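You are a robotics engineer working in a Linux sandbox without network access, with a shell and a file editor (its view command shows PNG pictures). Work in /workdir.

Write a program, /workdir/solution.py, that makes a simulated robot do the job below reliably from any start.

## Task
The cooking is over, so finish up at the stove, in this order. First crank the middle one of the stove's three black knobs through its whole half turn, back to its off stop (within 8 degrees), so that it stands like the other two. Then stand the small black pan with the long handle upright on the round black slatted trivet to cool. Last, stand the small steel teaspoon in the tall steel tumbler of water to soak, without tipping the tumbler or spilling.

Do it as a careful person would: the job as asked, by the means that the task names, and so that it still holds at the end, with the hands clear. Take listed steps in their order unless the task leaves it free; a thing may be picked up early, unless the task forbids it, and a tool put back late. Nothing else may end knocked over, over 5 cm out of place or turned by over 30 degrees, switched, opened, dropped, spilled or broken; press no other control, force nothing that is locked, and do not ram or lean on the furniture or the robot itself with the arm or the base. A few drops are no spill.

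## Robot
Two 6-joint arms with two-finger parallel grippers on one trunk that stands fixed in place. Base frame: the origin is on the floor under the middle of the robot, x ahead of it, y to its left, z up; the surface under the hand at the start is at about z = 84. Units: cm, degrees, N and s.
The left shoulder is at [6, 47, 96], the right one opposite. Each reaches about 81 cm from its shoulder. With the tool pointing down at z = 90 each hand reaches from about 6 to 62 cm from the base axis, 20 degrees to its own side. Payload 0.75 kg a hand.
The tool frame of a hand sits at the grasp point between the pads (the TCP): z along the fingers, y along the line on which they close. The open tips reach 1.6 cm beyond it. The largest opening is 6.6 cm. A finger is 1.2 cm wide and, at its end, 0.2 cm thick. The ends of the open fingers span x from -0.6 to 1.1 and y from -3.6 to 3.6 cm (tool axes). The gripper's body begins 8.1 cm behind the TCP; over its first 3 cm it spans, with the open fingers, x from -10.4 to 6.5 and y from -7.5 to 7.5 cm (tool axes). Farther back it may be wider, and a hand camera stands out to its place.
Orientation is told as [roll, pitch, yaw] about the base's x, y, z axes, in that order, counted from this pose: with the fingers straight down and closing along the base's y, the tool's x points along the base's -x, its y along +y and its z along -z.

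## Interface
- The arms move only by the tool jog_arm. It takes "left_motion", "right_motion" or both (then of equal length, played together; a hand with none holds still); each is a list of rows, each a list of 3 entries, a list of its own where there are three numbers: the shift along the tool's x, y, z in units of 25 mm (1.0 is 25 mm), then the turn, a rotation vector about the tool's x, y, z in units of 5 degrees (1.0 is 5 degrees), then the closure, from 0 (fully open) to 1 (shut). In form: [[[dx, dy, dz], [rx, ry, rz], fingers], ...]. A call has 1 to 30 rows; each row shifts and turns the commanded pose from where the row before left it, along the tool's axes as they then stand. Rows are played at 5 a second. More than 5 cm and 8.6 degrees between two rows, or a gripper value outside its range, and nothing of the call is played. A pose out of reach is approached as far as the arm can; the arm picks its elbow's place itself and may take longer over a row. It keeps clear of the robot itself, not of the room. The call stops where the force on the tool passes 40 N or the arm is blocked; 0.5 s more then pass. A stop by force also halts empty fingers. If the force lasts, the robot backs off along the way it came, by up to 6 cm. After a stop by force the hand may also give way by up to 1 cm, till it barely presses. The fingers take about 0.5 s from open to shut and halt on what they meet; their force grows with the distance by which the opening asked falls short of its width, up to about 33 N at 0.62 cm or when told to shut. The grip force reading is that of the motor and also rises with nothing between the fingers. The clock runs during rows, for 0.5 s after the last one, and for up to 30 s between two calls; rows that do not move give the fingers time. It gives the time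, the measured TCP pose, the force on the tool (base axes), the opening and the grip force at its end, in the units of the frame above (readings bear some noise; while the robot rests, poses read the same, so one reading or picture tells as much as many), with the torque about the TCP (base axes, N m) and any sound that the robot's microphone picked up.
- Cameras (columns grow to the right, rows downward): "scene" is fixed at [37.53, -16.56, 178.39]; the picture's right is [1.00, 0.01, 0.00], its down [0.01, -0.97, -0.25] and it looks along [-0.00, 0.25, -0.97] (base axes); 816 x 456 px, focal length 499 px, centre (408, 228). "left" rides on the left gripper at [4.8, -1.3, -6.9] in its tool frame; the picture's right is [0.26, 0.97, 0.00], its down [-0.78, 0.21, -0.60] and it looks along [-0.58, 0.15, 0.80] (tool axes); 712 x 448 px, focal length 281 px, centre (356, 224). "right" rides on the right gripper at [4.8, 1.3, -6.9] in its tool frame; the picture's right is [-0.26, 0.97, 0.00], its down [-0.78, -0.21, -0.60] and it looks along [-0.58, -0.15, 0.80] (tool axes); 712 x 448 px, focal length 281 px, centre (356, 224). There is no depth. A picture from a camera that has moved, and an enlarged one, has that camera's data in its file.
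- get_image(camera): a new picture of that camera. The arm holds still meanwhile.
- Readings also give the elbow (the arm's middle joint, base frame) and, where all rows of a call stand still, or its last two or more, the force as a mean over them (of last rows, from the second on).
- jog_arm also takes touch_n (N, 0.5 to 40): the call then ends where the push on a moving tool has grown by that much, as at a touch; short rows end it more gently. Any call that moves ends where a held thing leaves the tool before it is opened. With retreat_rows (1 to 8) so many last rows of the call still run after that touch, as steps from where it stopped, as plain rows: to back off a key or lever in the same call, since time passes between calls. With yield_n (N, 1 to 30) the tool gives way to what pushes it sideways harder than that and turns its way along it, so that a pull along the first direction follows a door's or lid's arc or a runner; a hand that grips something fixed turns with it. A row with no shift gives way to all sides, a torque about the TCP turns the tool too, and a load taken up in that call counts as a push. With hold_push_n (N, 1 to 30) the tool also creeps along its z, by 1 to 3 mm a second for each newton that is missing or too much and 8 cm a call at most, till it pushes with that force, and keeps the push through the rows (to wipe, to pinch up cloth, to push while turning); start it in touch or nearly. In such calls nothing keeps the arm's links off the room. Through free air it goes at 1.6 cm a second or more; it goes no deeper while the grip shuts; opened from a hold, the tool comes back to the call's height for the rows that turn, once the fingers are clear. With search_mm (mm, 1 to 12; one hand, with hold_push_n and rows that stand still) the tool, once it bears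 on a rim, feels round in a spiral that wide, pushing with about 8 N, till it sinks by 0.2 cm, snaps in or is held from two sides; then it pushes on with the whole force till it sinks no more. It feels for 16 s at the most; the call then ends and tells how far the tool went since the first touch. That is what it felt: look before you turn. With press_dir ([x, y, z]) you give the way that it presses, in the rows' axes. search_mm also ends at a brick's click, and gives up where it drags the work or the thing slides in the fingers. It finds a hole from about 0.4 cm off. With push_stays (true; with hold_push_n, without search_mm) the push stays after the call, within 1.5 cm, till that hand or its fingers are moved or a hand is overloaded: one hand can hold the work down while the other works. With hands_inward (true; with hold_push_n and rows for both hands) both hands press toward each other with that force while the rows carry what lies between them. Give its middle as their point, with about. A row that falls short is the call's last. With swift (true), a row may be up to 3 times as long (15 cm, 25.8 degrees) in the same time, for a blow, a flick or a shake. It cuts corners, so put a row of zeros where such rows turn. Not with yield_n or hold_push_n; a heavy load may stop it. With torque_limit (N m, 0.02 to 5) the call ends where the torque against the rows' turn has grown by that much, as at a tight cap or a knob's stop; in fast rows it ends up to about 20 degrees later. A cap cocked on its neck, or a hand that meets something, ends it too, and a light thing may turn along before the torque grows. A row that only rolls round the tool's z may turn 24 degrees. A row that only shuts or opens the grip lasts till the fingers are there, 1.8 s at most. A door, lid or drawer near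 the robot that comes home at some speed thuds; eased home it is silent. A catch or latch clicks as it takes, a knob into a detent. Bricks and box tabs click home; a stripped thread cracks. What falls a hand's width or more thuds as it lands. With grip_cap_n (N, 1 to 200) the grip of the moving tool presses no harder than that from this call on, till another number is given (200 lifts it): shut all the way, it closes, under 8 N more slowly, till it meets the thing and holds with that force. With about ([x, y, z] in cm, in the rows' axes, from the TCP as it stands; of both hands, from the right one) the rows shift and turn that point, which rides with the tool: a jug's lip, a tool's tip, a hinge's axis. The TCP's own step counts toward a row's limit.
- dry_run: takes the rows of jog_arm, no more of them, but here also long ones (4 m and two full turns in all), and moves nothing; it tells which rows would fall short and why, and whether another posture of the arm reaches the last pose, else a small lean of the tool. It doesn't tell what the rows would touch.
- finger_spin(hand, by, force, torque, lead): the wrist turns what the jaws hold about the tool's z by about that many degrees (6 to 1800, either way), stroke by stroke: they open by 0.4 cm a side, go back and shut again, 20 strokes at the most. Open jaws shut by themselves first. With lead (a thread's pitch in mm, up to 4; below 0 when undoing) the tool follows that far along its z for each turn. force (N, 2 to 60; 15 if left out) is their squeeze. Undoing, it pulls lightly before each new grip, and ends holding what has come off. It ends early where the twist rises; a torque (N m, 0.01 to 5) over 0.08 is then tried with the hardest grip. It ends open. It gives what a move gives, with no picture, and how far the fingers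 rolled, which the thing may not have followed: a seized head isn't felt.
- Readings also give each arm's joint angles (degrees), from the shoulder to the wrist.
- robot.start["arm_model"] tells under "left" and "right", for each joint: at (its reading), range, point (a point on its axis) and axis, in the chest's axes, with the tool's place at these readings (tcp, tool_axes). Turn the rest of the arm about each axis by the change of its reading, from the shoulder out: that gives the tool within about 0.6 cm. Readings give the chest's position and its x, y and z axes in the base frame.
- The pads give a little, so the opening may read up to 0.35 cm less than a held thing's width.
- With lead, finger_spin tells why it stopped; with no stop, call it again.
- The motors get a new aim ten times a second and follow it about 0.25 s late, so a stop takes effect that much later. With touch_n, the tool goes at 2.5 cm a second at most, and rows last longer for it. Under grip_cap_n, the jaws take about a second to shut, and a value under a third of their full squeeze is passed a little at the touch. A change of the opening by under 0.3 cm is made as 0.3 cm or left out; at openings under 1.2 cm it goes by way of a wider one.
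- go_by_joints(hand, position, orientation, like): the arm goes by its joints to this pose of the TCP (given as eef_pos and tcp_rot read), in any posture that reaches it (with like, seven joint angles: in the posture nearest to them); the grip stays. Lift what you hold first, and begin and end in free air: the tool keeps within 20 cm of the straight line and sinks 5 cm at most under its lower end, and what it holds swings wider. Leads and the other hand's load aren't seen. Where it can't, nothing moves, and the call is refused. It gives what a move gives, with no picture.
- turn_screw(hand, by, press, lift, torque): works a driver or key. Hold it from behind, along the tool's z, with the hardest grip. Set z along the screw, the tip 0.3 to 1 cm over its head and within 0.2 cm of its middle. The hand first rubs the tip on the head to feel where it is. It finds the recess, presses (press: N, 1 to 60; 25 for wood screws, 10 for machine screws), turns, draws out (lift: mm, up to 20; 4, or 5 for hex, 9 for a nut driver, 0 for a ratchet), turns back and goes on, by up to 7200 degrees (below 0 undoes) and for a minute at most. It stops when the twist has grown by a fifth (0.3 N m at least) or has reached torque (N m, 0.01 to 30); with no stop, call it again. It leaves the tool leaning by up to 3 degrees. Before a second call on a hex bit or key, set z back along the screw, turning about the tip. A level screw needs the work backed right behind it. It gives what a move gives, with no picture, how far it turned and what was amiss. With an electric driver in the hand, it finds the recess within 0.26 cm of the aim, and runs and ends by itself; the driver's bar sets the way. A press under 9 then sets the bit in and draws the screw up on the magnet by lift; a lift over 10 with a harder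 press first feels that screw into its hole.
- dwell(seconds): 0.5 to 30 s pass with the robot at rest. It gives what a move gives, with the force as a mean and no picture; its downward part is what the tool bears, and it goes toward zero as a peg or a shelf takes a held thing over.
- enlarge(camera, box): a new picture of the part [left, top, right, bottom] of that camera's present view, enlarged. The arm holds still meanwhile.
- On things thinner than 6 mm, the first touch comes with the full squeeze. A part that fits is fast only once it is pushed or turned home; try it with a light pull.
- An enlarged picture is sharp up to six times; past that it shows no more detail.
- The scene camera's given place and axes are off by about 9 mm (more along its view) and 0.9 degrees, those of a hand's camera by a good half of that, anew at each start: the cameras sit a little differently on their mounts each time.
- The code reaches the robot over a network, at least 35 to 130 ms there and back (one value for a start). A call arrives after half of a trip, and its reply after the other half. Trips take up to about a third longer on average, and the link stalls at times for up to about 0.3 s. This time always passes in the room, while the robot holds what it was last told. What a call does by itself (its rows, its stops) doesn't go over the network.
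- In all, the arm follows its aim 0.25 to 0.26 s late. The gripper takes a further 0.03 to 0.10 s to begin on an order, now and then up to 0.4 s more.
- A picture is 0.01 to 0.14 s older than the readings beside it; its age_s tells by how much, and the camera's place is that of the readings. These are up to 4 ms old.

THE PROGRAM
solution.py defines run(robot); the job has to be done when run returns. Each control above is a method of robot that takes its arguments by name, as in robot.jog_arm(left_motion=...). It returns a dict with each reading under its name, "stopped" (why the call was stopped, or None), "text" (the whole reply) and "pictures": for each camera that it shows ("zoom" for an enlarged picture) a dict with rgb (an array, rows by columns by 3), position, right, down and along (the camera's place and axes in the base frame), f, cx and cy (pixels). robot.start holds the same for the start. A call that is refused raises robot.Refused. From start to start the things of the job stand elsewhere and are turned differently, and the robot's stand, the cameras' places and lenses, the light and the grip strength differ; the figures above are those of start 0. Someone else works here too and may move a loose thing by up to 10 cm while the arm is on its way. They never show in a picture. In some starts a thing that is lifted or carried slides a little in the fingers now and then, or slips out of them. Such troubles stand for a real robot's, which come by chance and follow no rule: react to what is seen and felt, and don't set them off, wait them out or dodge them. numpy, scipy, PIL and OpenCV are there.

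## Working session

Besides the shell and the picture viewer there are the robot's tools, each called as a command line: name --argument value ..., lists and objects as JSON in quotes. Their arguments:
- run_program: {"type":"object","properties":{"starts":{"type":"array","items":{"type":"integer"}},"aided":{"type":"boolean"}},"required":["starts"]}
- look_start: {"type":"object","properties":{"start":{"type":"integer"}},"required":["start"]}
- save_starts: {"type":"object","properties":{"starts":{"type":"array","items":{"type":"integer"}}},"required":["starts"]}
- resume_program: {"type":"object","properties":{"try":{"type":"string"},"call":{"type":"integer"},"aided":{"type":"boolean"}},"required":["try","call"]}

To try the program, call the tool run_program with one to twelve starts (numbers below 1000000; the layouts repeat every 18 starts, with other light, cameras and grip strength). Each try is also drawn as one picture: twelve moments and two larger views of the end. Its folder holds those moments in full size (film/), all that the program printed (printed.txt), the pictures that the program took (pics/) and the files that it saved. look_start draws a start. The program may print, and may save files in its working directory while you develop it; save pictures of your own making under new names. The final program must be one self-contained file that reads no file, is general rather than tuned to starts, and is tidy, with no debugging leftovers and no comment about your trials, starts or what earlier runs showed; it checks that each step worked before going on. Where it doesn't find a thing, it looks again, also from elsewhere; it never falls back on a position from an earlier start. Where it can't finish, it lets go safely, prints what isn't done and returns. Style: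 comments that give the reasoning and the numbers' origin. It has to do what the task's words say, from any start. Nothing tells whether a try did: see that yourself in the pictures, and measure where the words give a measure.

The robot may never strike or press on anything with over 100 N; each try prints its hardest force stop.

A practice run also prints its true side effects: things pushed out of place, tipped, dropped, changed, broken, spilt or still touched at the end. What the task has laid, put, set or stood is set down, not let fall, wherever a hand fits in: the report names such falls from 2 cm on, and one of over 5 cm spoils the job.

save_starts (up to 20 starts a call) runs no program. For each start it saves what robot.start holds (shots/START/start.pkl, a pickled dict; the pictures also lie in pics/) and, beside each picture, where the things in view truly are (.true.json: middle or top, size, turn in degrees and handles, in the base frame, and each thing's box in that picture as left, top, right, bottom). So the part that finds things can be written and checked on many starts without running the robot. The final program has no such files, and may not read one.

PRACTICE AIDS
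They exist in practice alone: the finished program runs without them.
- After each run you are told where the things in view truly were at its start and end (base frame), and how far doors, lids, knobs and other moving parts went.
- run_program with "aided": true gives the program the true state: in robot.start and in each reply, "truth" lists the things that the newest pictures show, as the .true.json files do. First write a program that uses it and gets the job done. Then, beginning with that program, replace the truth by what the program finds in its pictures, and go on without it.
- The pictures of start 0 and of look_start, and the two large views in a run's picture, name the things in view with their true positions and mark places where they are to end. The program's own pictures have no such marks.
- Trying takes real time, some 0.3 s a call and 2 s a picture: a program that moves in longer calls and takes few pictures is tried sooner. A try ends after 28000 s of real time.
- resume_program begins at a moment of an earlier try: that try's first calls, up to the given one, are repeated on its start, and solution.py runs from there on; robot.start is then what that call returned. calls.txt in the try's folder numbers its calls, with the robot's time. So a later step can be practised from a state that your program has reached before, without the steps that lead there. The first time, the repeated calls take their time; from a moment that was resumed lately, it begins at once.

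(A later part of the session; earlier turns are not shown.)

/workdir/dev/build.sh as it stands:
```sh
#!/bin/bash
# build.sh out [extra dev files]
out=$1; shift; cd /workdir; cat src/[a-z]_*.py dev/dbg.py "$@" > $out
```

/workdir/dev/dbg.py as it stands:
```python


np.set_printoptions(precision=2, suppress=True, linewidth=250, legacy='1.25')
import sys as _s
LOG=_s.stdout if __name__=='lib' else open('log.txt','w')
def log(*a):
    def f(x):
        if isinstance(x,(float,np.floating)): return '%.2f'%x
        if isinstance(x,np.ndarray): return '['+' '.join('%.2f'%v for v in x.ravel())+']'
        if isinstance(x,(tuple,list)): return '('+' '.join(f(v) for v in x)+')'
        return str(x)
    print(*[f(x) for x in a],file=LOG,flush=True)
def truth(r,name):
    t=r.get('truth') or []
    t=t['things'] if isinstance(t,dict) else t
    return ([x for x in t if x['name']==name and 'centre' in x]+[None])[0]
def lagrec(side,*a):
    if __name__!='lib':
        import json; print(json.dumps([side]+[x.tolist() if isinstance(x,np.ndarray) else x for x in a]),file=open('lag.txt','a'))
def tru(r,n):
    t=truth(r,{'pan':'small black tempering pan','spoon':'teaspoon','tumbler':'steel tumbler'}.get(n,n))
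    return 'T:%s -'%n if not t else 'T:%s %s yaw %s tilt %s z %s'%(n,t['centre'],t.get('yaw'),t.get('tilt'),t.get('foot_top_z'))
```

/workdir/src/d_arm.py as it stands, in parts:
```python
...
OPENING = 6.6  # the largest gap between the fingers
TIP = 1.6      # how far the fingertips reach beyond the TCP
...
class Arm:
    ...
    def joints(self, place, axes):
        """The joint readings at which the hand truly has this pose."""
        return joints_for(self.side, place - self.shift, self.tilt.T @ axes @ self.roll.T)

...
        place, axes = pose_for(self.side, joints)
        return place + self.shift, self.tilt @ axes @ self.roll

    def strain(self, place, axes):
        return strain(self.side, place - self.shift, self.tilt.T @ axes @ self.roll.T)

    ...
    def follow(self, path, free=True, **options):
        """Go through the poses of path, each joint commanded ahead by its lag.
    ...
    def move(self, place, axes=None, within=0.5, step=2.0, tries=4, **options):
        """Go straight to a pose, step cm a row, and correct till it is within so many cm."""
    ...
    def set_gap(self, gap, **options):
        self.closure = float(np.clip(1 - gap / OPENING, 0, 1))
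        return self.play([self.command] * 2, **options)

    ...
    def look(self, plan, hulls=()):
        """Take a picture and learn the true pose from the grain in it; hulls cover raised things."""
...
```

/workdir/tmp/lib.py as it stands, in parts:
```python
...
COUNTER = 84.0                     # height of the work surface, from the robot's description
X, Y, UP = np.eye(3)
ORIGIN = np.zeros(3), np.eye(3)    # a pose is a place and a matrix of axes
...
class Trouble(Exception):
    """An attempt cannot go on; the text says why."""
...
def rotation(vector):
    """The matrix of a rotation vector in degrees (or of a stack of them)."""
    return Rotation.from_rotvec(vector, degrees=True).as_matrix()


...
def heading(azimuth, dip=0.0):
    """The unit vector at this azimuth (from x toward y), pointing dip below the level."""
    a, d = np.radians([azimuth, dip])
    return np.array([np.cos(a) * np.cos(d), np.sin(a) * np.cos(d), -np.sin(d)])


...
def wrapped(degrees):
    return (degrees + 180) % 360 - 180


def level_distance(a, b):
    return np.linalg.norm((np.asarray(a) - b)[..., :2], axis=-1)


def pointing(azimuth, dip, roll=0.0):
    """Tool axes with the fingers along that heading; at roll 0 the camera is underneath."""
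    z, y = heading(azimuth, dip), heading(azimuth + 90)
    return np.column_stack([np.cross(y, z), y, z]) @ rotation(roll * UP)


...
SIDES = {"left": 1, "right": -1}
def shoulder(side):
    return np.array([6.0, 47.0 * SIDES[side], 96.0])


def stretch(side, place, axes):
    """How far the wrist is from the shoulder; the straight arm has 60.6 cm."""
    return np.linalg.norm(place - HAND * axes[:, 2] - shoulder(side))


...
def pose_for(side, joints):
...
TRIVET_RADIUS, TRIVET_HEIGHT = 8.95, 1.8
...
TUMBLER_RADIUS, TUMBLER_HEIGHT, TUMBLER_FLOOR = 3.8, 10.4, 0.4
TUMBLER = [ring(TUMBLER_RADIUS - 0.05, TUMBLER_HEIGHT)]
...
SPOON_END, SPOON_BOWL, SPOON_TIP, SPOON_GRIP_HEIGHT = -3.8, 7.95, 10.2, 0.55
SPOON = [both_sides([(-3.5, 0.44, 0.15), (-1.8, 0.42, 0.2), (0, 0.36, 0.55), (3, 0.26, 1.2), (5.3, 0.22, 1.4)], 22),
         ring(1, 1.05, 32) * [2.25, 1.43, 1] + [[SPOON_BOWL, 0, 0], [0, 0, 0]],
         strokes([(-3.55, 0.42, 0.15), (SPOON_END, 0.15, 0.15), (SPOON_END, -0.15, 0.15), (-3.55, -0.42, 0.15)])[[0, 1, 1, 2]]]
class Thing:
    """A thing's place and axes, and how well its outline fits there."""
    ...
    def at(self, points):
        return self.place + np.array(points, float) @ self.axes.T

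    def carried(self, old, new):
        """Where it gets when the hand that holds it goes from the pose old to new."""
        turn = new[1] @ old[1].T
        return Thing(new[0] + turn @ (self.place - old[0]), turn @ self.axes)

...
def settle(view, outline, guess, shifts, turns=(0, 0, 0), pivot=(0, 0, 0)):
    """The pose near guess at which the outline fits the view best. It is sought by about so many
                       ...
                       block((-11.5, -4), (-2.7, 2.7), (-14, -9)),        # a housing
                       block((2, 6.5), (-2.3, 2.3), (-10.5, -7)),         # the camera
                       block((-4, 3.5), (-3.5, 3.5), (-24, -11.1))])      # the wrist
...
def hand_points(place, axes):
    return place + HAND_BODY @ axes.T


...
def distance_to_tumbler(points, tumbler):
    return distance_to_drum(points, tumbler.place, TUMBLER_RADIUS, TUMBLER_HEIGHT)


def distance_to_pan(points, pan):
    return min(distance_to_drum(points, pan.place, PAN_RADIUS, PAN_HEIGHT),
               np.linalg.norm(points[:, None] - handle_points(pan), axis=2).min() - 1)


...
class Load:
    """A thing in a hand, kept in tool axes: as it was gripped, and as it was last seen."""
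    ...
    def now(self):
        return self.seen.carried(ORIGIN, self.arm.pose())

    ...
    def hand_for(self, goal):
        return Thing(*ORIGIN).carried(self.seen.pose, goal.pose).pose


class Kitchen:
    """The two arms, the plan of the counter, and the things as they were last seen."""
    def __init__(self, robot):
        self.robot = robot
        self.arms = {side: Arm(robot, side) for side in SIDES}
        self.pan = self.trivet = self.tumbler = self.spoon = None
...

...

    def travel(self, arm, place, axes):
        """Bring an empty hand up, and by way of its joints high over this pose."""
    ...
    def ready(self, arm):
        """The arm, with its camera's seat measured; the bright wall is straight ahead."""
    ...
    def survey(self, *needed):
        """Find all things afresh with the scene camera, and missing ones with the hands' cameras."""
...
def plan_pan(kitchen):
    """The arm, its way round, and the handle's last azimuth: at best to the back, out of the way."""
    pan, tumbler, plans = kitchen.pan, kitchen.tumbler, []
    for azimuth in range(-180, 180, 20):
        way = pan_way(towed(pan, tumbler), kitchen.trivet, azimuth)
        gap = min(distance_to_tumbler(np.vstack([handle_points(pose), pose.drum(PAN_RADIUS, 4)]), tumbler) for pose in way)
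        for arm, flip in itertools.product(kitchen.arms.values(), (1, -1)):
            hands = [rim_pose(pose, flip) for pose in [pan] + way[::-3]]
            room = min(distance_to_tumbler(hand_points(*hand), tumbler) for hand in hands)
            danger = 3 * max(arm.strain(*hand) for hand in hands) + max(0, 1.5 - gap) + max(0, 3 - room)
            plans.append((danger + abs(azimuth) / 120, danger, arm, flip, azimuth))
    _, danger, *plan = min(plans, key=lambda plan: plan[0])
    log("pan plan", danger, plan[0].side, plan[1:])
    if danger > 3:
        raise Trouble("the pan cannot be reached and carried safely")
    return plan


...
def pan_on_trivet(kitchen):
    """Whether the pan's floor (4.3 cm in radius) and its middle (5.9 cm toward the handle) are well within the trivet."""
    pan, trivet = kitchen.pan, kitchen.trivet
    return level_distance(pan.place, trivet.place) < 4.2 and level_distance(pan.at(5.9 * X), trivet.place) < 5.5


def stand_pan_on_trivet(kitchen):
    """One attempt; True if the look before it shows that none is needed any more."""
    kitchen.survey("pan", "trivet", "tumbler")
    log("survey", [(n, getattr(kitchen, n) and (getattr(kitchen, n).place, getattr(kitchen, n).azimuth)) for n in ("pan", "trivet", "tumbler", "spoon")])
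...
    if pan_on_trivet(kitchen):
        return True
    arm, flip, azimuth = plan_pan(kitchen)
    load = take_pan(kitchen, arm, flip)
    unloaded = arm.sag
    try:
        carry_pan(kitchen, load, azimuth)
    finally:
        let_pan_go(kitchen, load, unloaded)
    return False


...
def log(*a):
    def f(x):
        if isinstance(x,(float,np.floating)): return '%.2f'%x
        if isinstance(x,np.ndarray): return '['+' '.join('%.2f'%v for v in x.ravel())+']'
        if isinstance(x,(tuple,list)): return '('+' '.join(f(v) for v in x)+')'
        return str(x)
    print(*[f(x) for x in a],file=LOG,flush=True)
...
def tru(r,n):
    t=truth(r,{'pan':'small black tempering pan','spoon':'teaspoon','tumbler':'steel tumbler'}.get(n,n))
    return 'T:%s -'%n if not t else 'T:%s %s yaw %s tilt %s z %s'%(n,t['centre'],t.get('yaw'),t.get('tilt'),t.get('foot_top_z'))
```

```bash
cd /workdir
cat > src/j_spoon.py <<'E'
# --------------------------------------------------------------------------- step 3: the spoon

SPOON_NECK = 3.3  # where the handle stands highest over the counter, and near the balance
SPOON_AXIS = np.array([[along, 0, 0.7] for along in np.linspace(SPOON_END, SPOON_TIP, 8)])
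HANGING = np.array([[0, 0, -1.0], [0, -1, 0], [-1, 0, 0]])  # bowl down, its back toward x


def spoon_pose(spoon, along, pitch, lean=0, roll=0):
    """The hand across the spoon's handle with its fingertips on the counter; they are pitched
    toward the bowl, and lean about the handle."""
    axes = spoon.axes @ rotation(lean * X) @ pointing(0, 90 - pitch, roll)
    height = np.interp(along, [0, SPOON_NECK], [0.5, 1.15])
    tips = 0.5 * np.abs(axes[2, :2]).sum()  # their corners are 0.5 cm from their middle
    return spoon.at([along, 0, height]) + ((tips - height) / axes[2, 2] - TIP) * axes[:, 2], axes


def hover(place, axes):
    return place - 3 * axes[:, 2] + 3 * UP, axes


def risk(kitchen, arm, hands, held=None):
    """Under 1 if the arm is at ease in all these poses and nothing is touched; held is the spoon in tool axes."""
    body = np.vstack([hand_points(*hand) for hand in hands])
    room = min(distance_to_tumbler(body, kitchen.tumbler), distance_to_pan(body, kitchen.pan), body[:, 2].min() - COUNTER + 1)
    if held:
        spoon = np.vstack([held.carried(ORIGIN, hand).at(SPOON_AXIS) for hand in hands])
        room = min(room, distance_to_tumbler(spoon, kitchen.tumbler), distance_to_pan(spoon, kitchen.pan))
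    return max(arm.strain(*hand) for hand in hands) + max(0, 2.5 - room) / 1.5


def hanging(tumbler, azimuth, height, before=0):
    """The spoon upright with its tip that high over the counter, that far before the tumbler's axis."""
    axes = rotation(azimuth * UP) @ HANGING
    return Thing(tumbler.place - before * heading(azimuth) + height * UP - axes @ SPOON_AXIS[-1], axes)


def stations(tumbler, azimuth):
    """Before the tumbler, where the camera sees it past the shut fingers; over it; and in it."""
    over = TUMBLER_HEIGHT + 2
    return hanging(tumbler, azimuth, over, 9), hanging(tumbler, azimuth, over), hanging(tumbler, azimuth, TUMBLER_FLOOR + 0.4)


def joint_way(arm, first, last):
    """Poses between two, with all joints turning evenly: so the wrist rolls the way it has room."""
    start, end = arm.joints(*first), arm.joints(*last)
    return [arm.pose_at(joints) for joints in np.linspace(start, end, int(np.abs(end - start).max() / 7) + 2)[1:]]


def plan_soak(kitchen, spoon):
    """The risk, arm, pitch and azimuth for taking the spoon straight into the tumbler.

    The hand has to hold it at a slant, 42 degrees if it can: lying, the slant keeps the gripper
    off the counter, and hanging, it keeps the fingers off the tumbler's rim.
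    """
    plans = []
    for arm, pitch in itertools.product(kitchen.arms.values(), (42, 37)):
        grip = spoon_pose(spoon, 0, pitch)
        held, taking = spoon.carried(grip, ORIGIN), risk(kitchen, arm, [grip, hover(*grip)]) + (42 - pitch) / 40
        plans.append((taking + 9, arm, pitch, 0))
        for azimuth in range(-90, 121, 15) if taking < 1 else ():
            hands = [Thing(*ORIGIN).carried(held.pose, goal.pose).pose for goal in stations(kitchen.tumbler, azimuth)]
            soaking = max(arm.strain(*hand) for hand in hands)
            if soaking < 1:
                way = joint_way(arm, hover(*grip), hands[0])[::3]
                plans.append((max(taking, soaking, risk(kitchen, arm, way, held)) + abs(azimuth) / 1000, arm, pitch, azimuth))
    return min(plans, key=lambda plan: plan[0])


def lay_way(spoon, goal, count):
    """The spoon's poses just over the counter. It turns late, when it has left its neighbours."""
    turn, lifted = wrapped(goal.azimuth - spoon.azimuth), spoon.at(SPOON_NECK * X) + 1.6 * UP
    shift = goal.at(SPOON_NECK * X) - spoon.at(SPOON_NECK * X)
    turned = [(part, rotation((spoon.azimuth + turn * part ** 2) * UP)) for part in np.linspace(0, 1, count)]
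    return [Thing(lifted + shift * part - SPOON_NECK * axes[:, 0], axes) for part, axes in turned]


def plan_lay(kitchen):
    """The arm, the grip and the goal for laying the spoon where it can be taken into the tumbler.
    The goals lie across the place where the pan stood, as that is known to be clear."""
    spoon, goals, grips, plans = kitchen.spoon, [], [], []
    for x, y, azimuth in itertools.product((0, -3), (0, -3, -6, 3), range(-60, 61, 20)):
        goal = Thing(kitchen.clearing + [x, y, 0] - SPOON_NECK * heading(azimuth), rotation(azimuth * UP))
        if level_distance(goal.at(SPOON_AXIS), kitchen.trivet.place).min() > TRIVET_RADIUS + 3:
            ease = min(risk(kitchen, arm, [spoon_pose(goal, 0, 42), hover(*spoon_pose(goal, 0, 42))]) + 5 * (arm is not kitchen.nearest(kitchen.tumbler))
                       for arm in kitchen.arms.values())
            goals.append((2 * ease + np.hypot(x, y) / 20, goal))
    for arm, *grip in itertools.product(kitchen.arms.values(), range(-40, 51, 10), range(-30, 31, 10), (0, 180)):
        pose = spoon_pose(spoon, SPOON_NECK, *grip)
        if arm.strain(*pose) < 1.2:
            grips.append((risk(kitchen, arm, [pose, hover(*pose)]) + (grip[1] / 35) ** 2 + (grip[0] / 90) ** 2, arm, grip))
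    for (ease, goal), (taking, arm, grip) in itertools.product(*(sorted(options, key=lambda o: o[0])[:14] for options in (goals, grips))):
        hands = [spoon_pose(pose, SPOON_NECK, *grip) for pose in lay_way(spoon, goal, 6)]
        if np.abs(np.diff([arm.joints(*hand) for hand in hands], axis=0)).max() < 180:  # no joint runs through its limit
            laying = risk(kitchen, arm, hands + [hover(*hands[-1])], spoon.carried(spoon_pose(spoon, SPOON_NECK, *grip), ORIGIN))
            plans.append((ease + taking + laying, laying, arm, grip, goal))
    plans = [plan for plan in plans if plan[1] < 1.3]
    if not plans:
        raise Trouble("the spoon cannot be reached safely")
    best = min(plans, key=lambda plan: plan[0])
    log("lay plan", best[:2], best[2].side, best[3], best[4].place, best[4].azimuth)
    return best[2:]


def take_spoon(kitchen, arm, *grip):
    kitchen.travel(kitchen.ready(arm), *hover(*spoon_pose(kitchen.spoon, *grip)))
    arm.set_gap(OPENING)
    for above in (3, 0):  # the last look is from close by, since someone may move the spoon
        place, axes = hover(*spoon_pose(kitchen.spoon, *grip))
        arm.move(place + above * UP, axes)
        view = kitchen.look(arm)
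        seen = settle(view, SPOON, kitchen.spoon, (0.5, 0.5, 0), (0, 0, 3), SPOON_NECK * X)
        log("see spoon", seen.fit, seen.place - kitchen.spoon.place, seen.azimuth, tru(arm.reply, "spoon"))
        if seen.fit < 0.5:
            raise Trouble("the spoon is no longer where it was seen")
        kitchen.spoon = seen
    place, axes = spoon_pose(seen, *grip)
    arm.set_gap(2.4)
    arm.move(place + 1.8 * UP, axes, within=0.25, step=1)
    arm.move(place - 0.45 * UP, axes, step=0.4, tries=1, free=False)  # the soft arm finds the counter, wherever it is
    arm.set_gap(0, grip_cap_n=200)
    log("spoon gripped", arm.gap, arm.pose()[0] - place, tru(arm.reading, "spoon"))
    if not 0.15 < arm.gap < 1.2:
        arm.set_gap(2.4)
        raise Trouble("the fingers did not get the spoon's handle")
    load = Load(arm, seen)
    load.gripped = load.seen = seen.carried((place, axes), ORIGIN)  # the counter and the pads have set it there
    return load


def lay_spoon(kitchen):
    arm, grip, goal = plan_lay(kitchen)
    load = take_spoon(kitchen, arm, SPOON_NECK, *grip)
    spoon = kitchen.spoon
    way = lay_way(spoon, goal, int(max(level_distance(spoon.place, goal.place) / 1.5, abs(wrapped(goal.azimuth - spoon.azimuth)) / 4)) + 2)
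    arm.move(*load.hand_for(way[0]), step=0.6)
    log("lifted", arm.gap, tru(arm.reading, "spoon"))
    arm.follow([load.hand_for(pose) for pose in way[1:]])
    kitchen.look(arm)
    log("carried", arm.gap, tru(arm.reply, "spoon"))
    arm.move(*load.hand_for(Thing(goal.place - 0.2 * UP, goal.axes)), step=0.4, tries=1, free=False)
    log("laid", arm.gap, tru(arm.reading, "spoon"))
    arm.set_gap(2.4)
    arm.move(*hover(*arm.pose()), step=1, tries=1)
    log("left", tru(arm.reading, "spoon"))


def soak_spoon(kitchen, arm, pitch, azimuth):
    other = kitchen.arms["left"]
    load = take_spoon(kitchen, arm, 0, pitch)
    kitchen.look(arm); log("DATA grip", tru(arm.reply, "spoon"))
    arm.move(*hover(*arm.pose()), step=0.8, tries=1)
    kitchen.look(arm); log("DATA lifted", arm.gap, load.now().at([3.2, 0, .7]), tru(arm.reply, "spoon"))
    arm.follow(joint_way(arm, arm.pose(), load.hand_for(stations(kitchen.tumbler, azimuth)[0])))
    pose = kitchen.tumbler.place + [4, 24, 18], pointing(-100, 50)
    kitchen.travel(other, *pose); other.move(*pose); other.set_gap(6.6); kitchen.look(other)
    for k in range(3):
        arm.move(*load.hand_for(stations(kitchen.tumbler, azimuth)[k]), within=0.3, step=1.0 if k < 2 else 0.7, tries=3 if k < 2 else 1, free=k < 2)
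        view = kitchen.look(arm)
        if k == 0:
            seen = settle(view, TUMBLER, kitchen.tumbler, (0.6, 0.6, 0)); log("see tumbler", seen.fit, seen.place - kitchen.tumbler.place)
            if seen.fit > 0.5: kitchen.tumbler = seen
        kitchen.look(other)
        log("DATA station", k, arm.gap, load.now().at([3.2, 0, .7]) - kitchen.tumbler.place, tru(other.reply, "spoon"), tru(other.reply, "tumbler"))
    arm.set_gap(3.5)
    place, axes = arm.pose()
    arm.move(place - 6 * axes[:, 2] + 2 * UP, step=0.8, tries=1)
    arm.set_gap(6.6); kitchen.look(arm); kitchen.look(other)
    log("DATA end", tru(other.reply, "spoon"), tru(other.reply, "tumbler"))


def stand_spoon_in_tumbler(kitchen):
    kitchen.survey("pan", "trivet", "tumbler", "spoon")
    danger, *plan = plan_soak(kitchen, kitchen.spoon)
    log("soak plan", kitchen.spoon.place, kitchen.spoon.azimuth, danger, plan[0].side, plan[1:])
    if danger < 0.8:
        soak_spoon(kitchen, *plan)
        return True
    lay_spoon(kitchen)
    return False


E
python3 - <<'E'
s=open('src/d_arm.py').read()
s=s.replace('''    def strain(self, place, axes):''','''    def pose_at(self, joints):
        place, axes = pose_for(self.side, joints)
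        return place + self.shift, self.tilt @ axes @ self.roll

    def strain(self, place, axes):''')
open('src/d_arm.py','w').write(s)
s=open('src/g_kitchen.py').read()
s=s.replace('''        self.pan = self.trivet = self.tumbler = self.spoon = None

    def travel''','''        self.pan = self.trivet = self.tumbler = self.spoon = None
        self.clearing = None  # where the pan stood at first

    def nearest(self, thing):
        return min(self.arms.values(), key=lambda arm: level_distance(shoulder(arm.side), thing.place))

    def travel''')
open('src/g_kitchen.py','w').write(s)
s=open('src/i_pan.py').read()
s=s.replace('''    if pan_on_trivet(kitchen):''','''    if kitchen.clearing is None:
        kitchen.clearing = kitchen.pan.place
    if pan_on_trivet(kitchen):''').replace("risk = 3 *","danger = 3 *").replace("(risk + abs(azimuth) / 120, risk,","(danger + abs(azimuth) / 120, danger,").replace("_, risk, *plan","_, danger, *plan").replace('"pan plan", risk','"pan plan", danger').replace("if risk > 3","if danger > 3")
open('src/i_pan.py','w').write(s)
E
dev/build.sh tmp/lib.py; cat > tmp/sp.py <<'E'
import sys,time; sys.path[:0]=['dev','tmp']
from lib import *; import dio
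class F: pass
for s,d in ((0,[0,0,0]),(1,[0,5,0]),(14,[5,5,0])):
    r=F(); r.start=dio.start(s); K=Kitchen(r); d=np.array(d); print('start',s)
    K.trivet=Thing(np.array([38,28,84])+d); K.tumbler=Thing(np.array([44,-17,84])+d); K.pan=Thing(np.array([36.2,28,85.8])+d); K.clearing=np.array([42,4.2,84])+d
    for m in ([0,0,0],[.7,-8.2,0],[1.4,6.2,0],[-7,3,0],[0,10,0]):
        K.spoon=Thing(np.array([55,-1.8,84])+d+m,rotation(-90*UP)); t=time.time()
        p=plan_soak(K,K.spoon); print(m,'direct %.2f'%p[0],p[1].side,p[2:],end=' ')
        try: g=plan_lay(K)[2]; p=plan_soak(K,g); print('      then %.2f'%p[0],p[1].side,p[2:],'%.1fs'%(time.time()-t))
        except Trouble as e: print(e)
E
python3 tmp/sp.py
```

```text
start 0
[0, 0, 0] direct 10.32 left (42, 0) lay plan (2.03 0.67) right (0 30 180) [38.70 4.20 84.00] 0.00
      then 0.00 right (42, 0) 0.7s
[0.7, -8.2, 0] direct 11.67 left (42, 0) the spoon cannot be reached safely
[1.4, 6.2, 0] direct 9.74 left (42, 0) lay plan (1.21 0.51) left (40 20 0) [38.70 4.20 84.00] 0.00
      then 0.00 right (42, 0) 0.7s
[-7, 3, 0] direct 9.00 left (42, 0) lay plan (0.42 0.14) left (30 10 0) [38.70 4.20 84.00] 0.00
      then 0.00 right (42, 0) 0.7s
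[0, 10, 0] direct 9.00 left (42, 0) lay plan (0.75 0.17) left (30 20 0) [35.70 4.20 84.00] 0.00
      then 0.00 right (42, 0) 0.6s
start 1
[0, 0, 0] direct 1.44 left (37, -45) lay plan (1.25 0.64) left (40 20 0) [38.90 8.07 84.00] 20.00
      then 0.00 right (42, 0) 0.6s
[0.7, -8.2, 0] direct 11.04 left (42, 0) the spoon cannot be reached safely
[1.4, 6.2, 0] direct 1.01 left (37, -45) lay plan (0.77 0.18) left (30 20 0) [35.90 8.07 84.00] 20.00
      then 0.00 right (42, 0) 0.6s
[-7, 3, 0] direct 1.01 left (37, -45) lay plan (0.11 0.00) left (30 0 0) [38.90 8.07 84.00] 20.00
      then 0.00 right (42, 0) 0.7s
[0, 10, 0] direct 1.01 left (37, -45) lay plan (0.19 0.00) left (30 10 0) [38.90 8.07 84.00] 20.00
      then 0.00 right (42, 0) 0.6s
start 14
[0, 0, 0] direct 11.03 left (42, 0) lay plan (2.79 0.96) left (40 30 0) [40.90 8.07 84.00] 20.00
      then 0.00 right (42, 0) 0.6s
[0.7, -8.2, 0] direct 11.89 left (42, 0) the spoon cannot be reached safely
[1.4, 6.2, 0] direct 10.46 left (42, 0) lay plan (1.83 0.60) left (40 20 0) [40.90 8.07 84.00] 20.00
      then 0.00 right (42, 0) 0.6s
[-7, 3, 0] direct 9.00 left (42, 0) lay plan (0.80 0.25) left (30 10 0) [40.90 8.07 84.00] 20.00
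      then 0.00 right (42, 0) 0.6s
[0, 10, 0] direct 9.64 left (42, 0) lay plan (1.30 0.63) left (40 20 0) [40.90 8.07 84.00] 20.00
      then 0.00 right (42, 0) 0.6s
```

```bash
cd /workdir && cat > tmp/sp2.py <<'E'
import sys,time; sys.path[:0]=['dev','tmp']
from lib import *; import dio
class F: pass
for s,d in ((0,[0,0,0]),(14,[5,5,0])):
    r=F(); r.start=dio.start(s); K=Kitchen(r); d=np.array(d); print('start',s)
    K.trivet=Thing(np.array([38,28,84])+d); K.tumbler=Thing(np.array([44,-17,84])+d); K.pan=Thing(np.array([36.2,28,85.8])+d)
    for m in ([.7,-8.2,0],[0,-4,0]):
      sp=Thing(np.array([55,-1.8,84])+d+m,rotation(-90*UP)); print(m)
      for arm in K.arms.values():
        o=[]
        for along,p,l,ro,yaw in itertools.product((0,3.3),range(-60,61,10),range(-40,41,10),(0,180),(0,-20,20,-35,35)):
            t=Thing(sp.at(along*X),sp.axes@rotation(yaw*UP)); t=Thing(t.at(-along*X),t.axes); g=spoon_pose(t,along,p,l,ro)
            if stretch(arm.side,*g)>60: continue
            st=arm.strain(*g); b=hand_points(*g); room=distance_to_tumbler(b,K.tumbler); low=b[:,2].min()-84
            o.append((st+max(0,2.5-min(room,low+1))/1.5,along,p,l,ro,yaw,st,room,low))
        for sel in (lambda x:x[5]==0 and abs(x[3])<=30,lambda x:x[5]==0,lambda x:abs(x[3])<=20):
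          for x in sorted(filter(sel,o))[:2]: print('  ',arm.side,'risk %.2f along %.1f pitch %d lean %d roll %d yaw %d strain %.2f room %.1f low %.1f'%x)
E
python3 tmp/sp2.py
```

```text
start 0
[0.7, -8.2, 0]
   left risk 1.49 along 0.0 pitch 40 lean 30 roll 0 yaw 0 strain 1.30 room 2.2 low 1.2
   left risk 2.08 along 0.0 pitch 50 lean 30 roll 0 yaw 0 strain 1.02 room 4.2 low -0.1
   left risk 1.45 along 0.0 pitch 30 lean 40 roll 180 yaw 0 strain 1.21 room 2.6 low 1.1
   left risk 1.49 along 0.0 pitch 40 lean 30 roll 0 yaw 0 strain 1.30 room 2.2 low 1.2
   left risk 1.50 along 0.0 pitch 50 lean 0 roll 0 yaw 35 strain 1.12 room 4.0 low 0.9
   left risk 1.60 along 0.0 pitch 50 lean 10 roll 0 yaw 35 strain 1.00 room 3.2 low 0.6
   right risk 0.61 along 3.3 pitch -50 lean -10 roll 180 yaw 0 strain 0.01 room 2.0 low 0.6
   right risk 0.76 along 3.3 pitch -40 lean -10 roll 180 yaw 0 strain 0.37 room 1.9 low 2.4
   right risk 0.61 along 3.3 pitch -50 lean -10 roll 180 yaw 0 strain 0.01 room 2.0 low 0.6
   right risk 0.76 along 3.3 pitch -40 lean -10 roll 180 yaw 0 strain 0.37 room 1.9 low 2.4
   right risk 0.11 along 3.3 pitch -30 lean 20 roll 0 yaw 35 strain 0.10 room 2.5 low 2.7
   right risk 0.40 along 3.3 pitch -40 lean 20 roll 180 yaw 35 strain 0.40 room 2.5 low 2.0
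[0, -4, 0]
   left risk 0.53 along 0.0 pitch 40 lean 30 roll 0 yaw 0 strain 0.34 room 5.5 low 1.2
   left risk 0.74 along 0.0 pitch 30 lean 30 roll 0 yaw 0 strain 0.74 room 2.8 low 2.0
   left risk 0.49 along 0.0 pitch 30 lean 40 roll 0 yaw 0 strain 0.25 room 2.8 low 1.1
   left risk 0.49 along 0.0 pitch 30 lean 40 roll 180 yaw 0 strain 0.25 room 6.4 low 1.1
   left risk 0.55 along 0.0 pitch 40 lean 20 roll 0 yaw 20 strain 0.55 room 4.1 low 2.0
   left risk 0.63 along 0.0 pitch 50 lean 0 roll 0 yaw 35 strain 0.25 room 8.0 low 0.9
   right risk 0.70 along 0.0 pitch -10 lean 20 roll 180 yaw 0 strain 0.44 room 2.1 low 4.2
   right risk 0.87 along 0.0 pitch 0 lean 30 roll 180 yaw 0 strain 0.43 room 1.8 low 3.7
   right risk 0.60 along 0.0 pitch 10 lean 40 roll 180 yaw 0 strain 0.60 room 3.1 low 2.3
   right risk 0.70 along 0.0 pitch -10 lean 20 roll 180 yaw 0 strain 0.44 room 2.1 low 4.2
   right risk 0.70 along 0.0 pitch -10 lean 20 roll 180 yaw 0 strain 0.44 room 2.1 low 4.2
   right risk 0.72 along 0.0 pitch -30 lean -10 roll 180 yaw -20 strain 0.58 room 2.3 low 3.6
start 14
[0.7, -8.2, 0]
   left risk 2.34 along 0.0 pitch 50 lean 30 roll 0 yaw 0 strain 1.28 room 4.2 low -0.1
   left risk 3.63 along 0.0 pitch 60 lean 30 roll 0 yaw 0 strain 1.51 room 7.0 low -1.7
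   left risk 1.33 along 0.0 pitch 30 lean 40 roll 180 yaw 0 strain 1.09 room 2.6 low 1.1
   left risk 1.60 along 0.0 pitch 40 lean 40 roll 0 yaw 0 strain 0.80 room 1.3 low 0.4
   left risk 1.56 along 0.0 pitch 50 lean 10 roll 0 yaw 35 strain 0.97 room 3.2 low 0.6
   left risk 1.57 along 0.0 pitch 50 lean 0 roll 0 yaw 35 strain 1.19 room 4.0 low 0.9
   right risk 2.12 along 3.3 pitch -60 lean 30 roll 180 yaw 0 strain 0.00 room -0.5 low -1.7
   right risk 2.21 along 3.3 pitch -60 lean 20 roll 180 yaw 0 strain 0.24 room -0.2 low -1.5
   right risk 2.12 along 3.3 pitch -60 lean 30 roll 180 yaw 0 strain 0.00 room -0.5 low -1.7
   right risk 2.21 along 3.3 pitch -60 lean 20 roll 180 yaw 0 strain 0.24 room -0.2 low -1.5
   right risk 1.94 along 3.3 pitch -40 lean 20 roll 180 yaw 20 strain 1.13 room 1.3 low 2.0
   right risk 1.97 along 3.3 pitch -40 lean 20 roll 0 yaw 20 strain 1.13 room 1.3 low 0.2
[0, -4, 0]
   left risk 0.68 along 0.0 pitch 40 lean 30 roll 0 yaw 0 strain 0.49 room 5.5 low 1.2
   left risk 0.80 along 0.0 pitch 30 lean 30 roll 0 yaw 0 strain 0.80 room 2.8 low 2.0
   left risk 0.49 along 0.0 pitch 30 lean 40 roll 0 yaw 0 strain 0.25 room 2.8 low 1.1
   left risk 0.49 along 0.0 pitch 30 lean 40 roll 180 yaw 0 strain 0.25 room 6.4 low 1.1
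   left risk 0.60 along 0.0 pitch 40 lean 20 roll 0 yaw 20 strain 0.60 room 4.1 low 2.0
   left risk 0.63 along 0.0 pitch 40 lean 20 roll 0 yaw 35 strain 0.63 room 3.8 low 2.0
   right risk 2.87 along 0.0 pitch -20 lean 30 roll 180 yaw 0 strain 0.98 room -0.3 low 2.7
   right risk 2.93 along 0.0 pitch -30 lean 30 roll 180 yaw 0 strain 0.55 room -1.1 low 2.0
   right risk 2.74 along 0.0 pitch -10 lean 40 roll 180 yaw 0 strain 0.96 room -0.2 low 2.3
   right risk 2.87 along 0.0 pitch -20 lean 30 roll 180 yaw 0 strain 0.98 room -0.3 low 2.7
   right risk 2.58 along 3.3 pitch -40 lean -20 roll 180 yaw -35 strain 0.90 room -0.0 low 2.0
   right risk 2.69 along 3.3 pitch -50 lean -20 roll 180 yaw -35 strain 0.22 room -1.2 low 0.3
```

```bash
cd /workdir && sed -i 's/block((2, 6.5), (-2.3, 2.3), (-10.5, -7)),  /block((2, 6.5), (-2.3, 2.3), (-10.5, -8)),  /' src/g_kitchen.py && dev/build.sh tmp/lib.py && cat > tmp/sp3.py <<'E'
import sys,time; sys.path[:0]=['dev','tmp']
from lib import *
G=[]
for along,p,l,ro,yaw in itertools.product((-1,0,3.3,5,7.95),range(-55,56,5),range(-30,31,10),(0,180),(0,-20,20,-40,40)):
    t=Thing(along*X,rotation(yaw*UP)); t=Thing(t.at(-along*X),t.axes); g=spoon_pose(t,along,p,l,ro); b=hand_points(*g)
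    if b[:,2].min()>1.2: G.append((along,p,l,ro,yaw,g[0]-20*g[1][:,2],b[b[:,2]<14][::2]))
Rz=rotation(-90*UP); W=np.array([g[5] for g in G])@Rz.T; P=np.array([g[:5] for g in G])
sets={'neck':(P[:,0]==3.3)&(P[:,4]==0),'0..5':(P[:,0]>=0)&(P[:,0]<6)&(P[:,4]==0),'0..5+yaw':(P[:,0]>=0)&(P[:,0]<6),'-1+yaw':(P[:,0]<0),'bowl':(P[:,0]>6)&(P[:,4]==0)}
for s,d in ((0,[0,0,0]),(1,[0,5,0]),(14,[5,5,0])):
    tu=Thing(np.array([44,-17,84])+d); print('start',s,list(sets))
    for m in ([0,0],[0,-4],[0,-6],[0,-8],[0,-10],[5,-8],[-4,-8],[-4,-5],[-8,-3],[1,6],[5,8]):
        o=np.array([55,-1.8,84])+d+[*m,0]; room=np.array([distance_to_tumbler(o+g[6]@Rz.T,tu) for g in G]); out=[]
        R=np.array([np.maximum(0,(np.linalg.norm(o+W-shoulder(h),axis=1)-55)/4)+np.maximum(0,2.5-room)/1.5 for h in SIDES])
        for k,sel in sets.items():
            r=np.where(sel,R+1e-3*(np.abs(P[:,2])+np.abs(P[:,4])),9); h,i=np.unravel_index(r.argmin(),r.shape); out.append(('%.1f %s %g/%d/%d/%d'%(R[h,i],'LR'[h],*P[i,[0,1,2,4]])).ljust(22))
        print(str(m).ljust(9),*out)
E
python3 tmp/sp3.py
```

```text
start 0 ['neck', '0..5', '0..5+yaw', '-1+yaw', 'bowl']
[0, 0]    0.3 R 3.3/-10/30/0     0.0 L 0/35/30/0        0.0 L 0/50/0/20        0.0 L -1/45/20/0       1.2 R 7.95/-45/-20/0  
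[0, -4]   1.0 R 3.3/0/20/0       0.3 L 0/40/30/0        0.1 L 0/50/10/40       0.0 L -1/50/0/40       0.5 R 7.95/-45/-20/0  
[0, -6]   1.0 R 3.3/-45/-20/0    0.6 R 5/-45/-20/0      0.4 R 5/-30/20/40      0.3 L -1/50/10/40      0.0 R 7.95/-50/-10/0  
[0, -8]   0.6 R 3.3/-45/-20/0    0.4 R 5/-50/-10/0      0.0 R 5/-50/10/20      0.7 L -1/50/10/40      0.0 R 7.95/-50/0/0    
[0, -10]  0.3 R 3.3/-50/-10/0    0.0 R 5/-50/-10/0      0.0 R 5/-50/-10/0      0.5 R -1/-30/20/40     0.0 R 7.95/-50/0/0    
[5, -8]   0.0 R 3.3/-50/10/0     0.0 R 3.3/-50/10/0     0.0 R 3.3/-50/10/0     0.0 R -1/-45/-20/-40   0.0 R 7.95/-50/10/0   
[-4, -8]  1.7 L 3.3/50/10/0      0.4 L 0/40/30/0        0.2 L 0/50/-10/40      0.1 L -1/50/-10/40     0.1 R 7.95/-40/-30/0  
[-4, -5]  0.6 L 3.3/40/30/0      0.0 L 0/40/30/0        0.0 L 0/40/30/0        0.0 L -1/45/20/0       1.0 R 7.95/-40/-30/0  
[-8, -3]  0.0 L 3.3/45/20/0      0.0 L 0/50/0/0         0.0 L 0/50/0/0         0.0 L -1/45/0/0        0.9 L 7.95/50/10/0    
[1, 6]    0.0 L 3.3/45/20/0      0.0 L 0/45/10/0        0.0 L 0/45/10/0        0.0 L -1/45/10/0       0.2 R 7.95/-15/30/0   
[5, 8]    0.1 L 3.3/40/30/0      0.0 L 0/25/30/0        0.0 L 0/50/0/20        0.0 L -1/45/20/0       0.5 R 7.95/-40/30/0   
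start 1 ['neck', '0..5', '0..5+yaw', '-1+yaw', 'bowl']
[0, 0]    0.0 L 3.3/45/20/0      0.0 L 0/45/10/0        0.0 L 0/45/10/0        0.0 L -1/40/10/0       0.3 L 7.95/40/30/0    
[0, -4]   0.2 L 3.3/40/30/0      0.0 L 0/45/20/0        0.0 L 0/45/20/0        0.0 L -1/40/20/0       1.0 R 7.95/-50/-10/0  
[0, -6]   0.7 L 3.3/40/30/0      0.0 L 0/40/30/0        0.0 L 0/40/30/0        0.0 L -1/50/0/20       0.1 R 7.95/-50/-10/0  
[0, -8]   1.1 R 3.3/-45/-20/0    0.2 L 0/40/30/0        0.0 L 0/50/0/40        0.0 L -1/50/10/20      0.0 R 7.95/-50/0/0    
[0, -10]  0.4 R 3.3/-50/-10/0    0.0 R 5/-50/-10/0      0.0 R 5/-50/-10/0      0.2 L -1/50/-10/40     0.0 R 7.95/-50/0/0    
[5, -8]   0.0 R 3.3/-45/20/0     0.0 R 5/-45/20/0       0.0 R 5/-50/0/-20      0.2 R -1/-45/-20/-40   0.0 R 7.95/-50/10/0   
[-4, -8]  0.8 L 3.3/50/10/0      0.0 L 0/40/20/0        0.0 L 0/40/20/0        0.0 L -1/50/10/0       0.2 R 7.95/-45/-20/0  
[-4, -5]  0.0 L 3.3/45/20/0      0.0 L 0/40/10/0        0.0 L 0/40/10/0        0.0 L -1/50/0/0        1.3 R 7.95/-45/-20/0  
[-8, -3]  0.0 L 3.3/45/0/0       0.0 L 0/35/0/0         0.0 L 0/35/0/0         0.0 L -1/30/0/0        0.0 L 7.95/50/10/0    
[1, 6]    0.0 L 3.3/45/10/0      0.0 L 0/50/0/0         0.0 L 0/50/0/0         0.0 L -1/45/0/0        0.0 L 7.95/45/20/0    
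[5, 8]    0.0 L 3.3/45/20/0      0.0 L 0/25/20/0        0.0 L 0/25/20/0        0.0 L -1/50/10/0       0.1 L 7.95/40/30/0    
start 14 ['neck', '0..5', '0..5+yaw', '-1+yaw', 'bowl']
[0, 0]    0.6 L 3.3/40/30/0      0.0 L 0/40/30/0        0.0 L 0/40/30/0        0.0 L -1/35/30/0       1.3 L 7.95/40/30/0    
[0, -4]   1.2 L 3.3/40/30/0      0.5 L 0/40/30/0        0.1 L 0/50/10/40       0.0 L -1/50/10/40      2.1 R 7.95/-50/-10/0  
[0, -6]   1.6 L 3.3/40/30/0      0.8 L 0/40/30/0        0.5 L 0/50/10/40       0.3 L -1/50/10/40      1.3 R 7.95/-50/-10/0  
[0, -8]   2.2 L 3.3/45/20/0      1.1 L 0/40/30/0        0.9 L 0/50/0/40        0.6 L -1/50/10/40      0.0 R 7.95/-50/10/0   
[0, -10]  1.6 R 3.3/-50/-10/0    0.6 R 5/-50/10/0       0.6 R 5/-50/10/0       1.1 L -1/50/-10/40     0.0 R 7.95/-50/10/0   
[5, -8]   1.1 R 3.3/-45/20/0     0.8 R 5/-40/30/0       0.8 R 5/-50/0/-20      1.3 R -1/-45/-20/-40   0.1 R 7.95/-40/30/0   
[-4, -8]  1.7 L 3.3/50/10/0      0.4 L 0/40/30/0        0.1 L 0/50/10/40       0.0 L -1/50/0/40       0.9 R 7.95/-50/-10/0  
[-4, -5]  0.6 L 3.3/40/30/0      0.0 L 0/40/30/0        0.0 L 0/40/30/0        0.0 L -1/50/0/20       2.3 R 7.95/-50/0/0    
[-8, -3]  0.0 L 3.3/40/20/0      0.0 L 0/40/10/0        0.0 L 0/40/10/0        0.0 L -1/50/0/0        0.9 L 7.95/45/20/0    
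[1, 6]    0.0 L 3.3/40/30/0      0.0 L 0/40/20/0        0.0 L 0/40/20/0        0.0 L -1/35/20/0       0.6 L 7.95/40/30/0    
[5, 8]    0.6 L 3.3/40/30/0      0.1 L 0/40/30/0        0.0 L 0/40/20/20       0.0 L -1/40/30/0       1.1 L 7.95/40/30/0    
```

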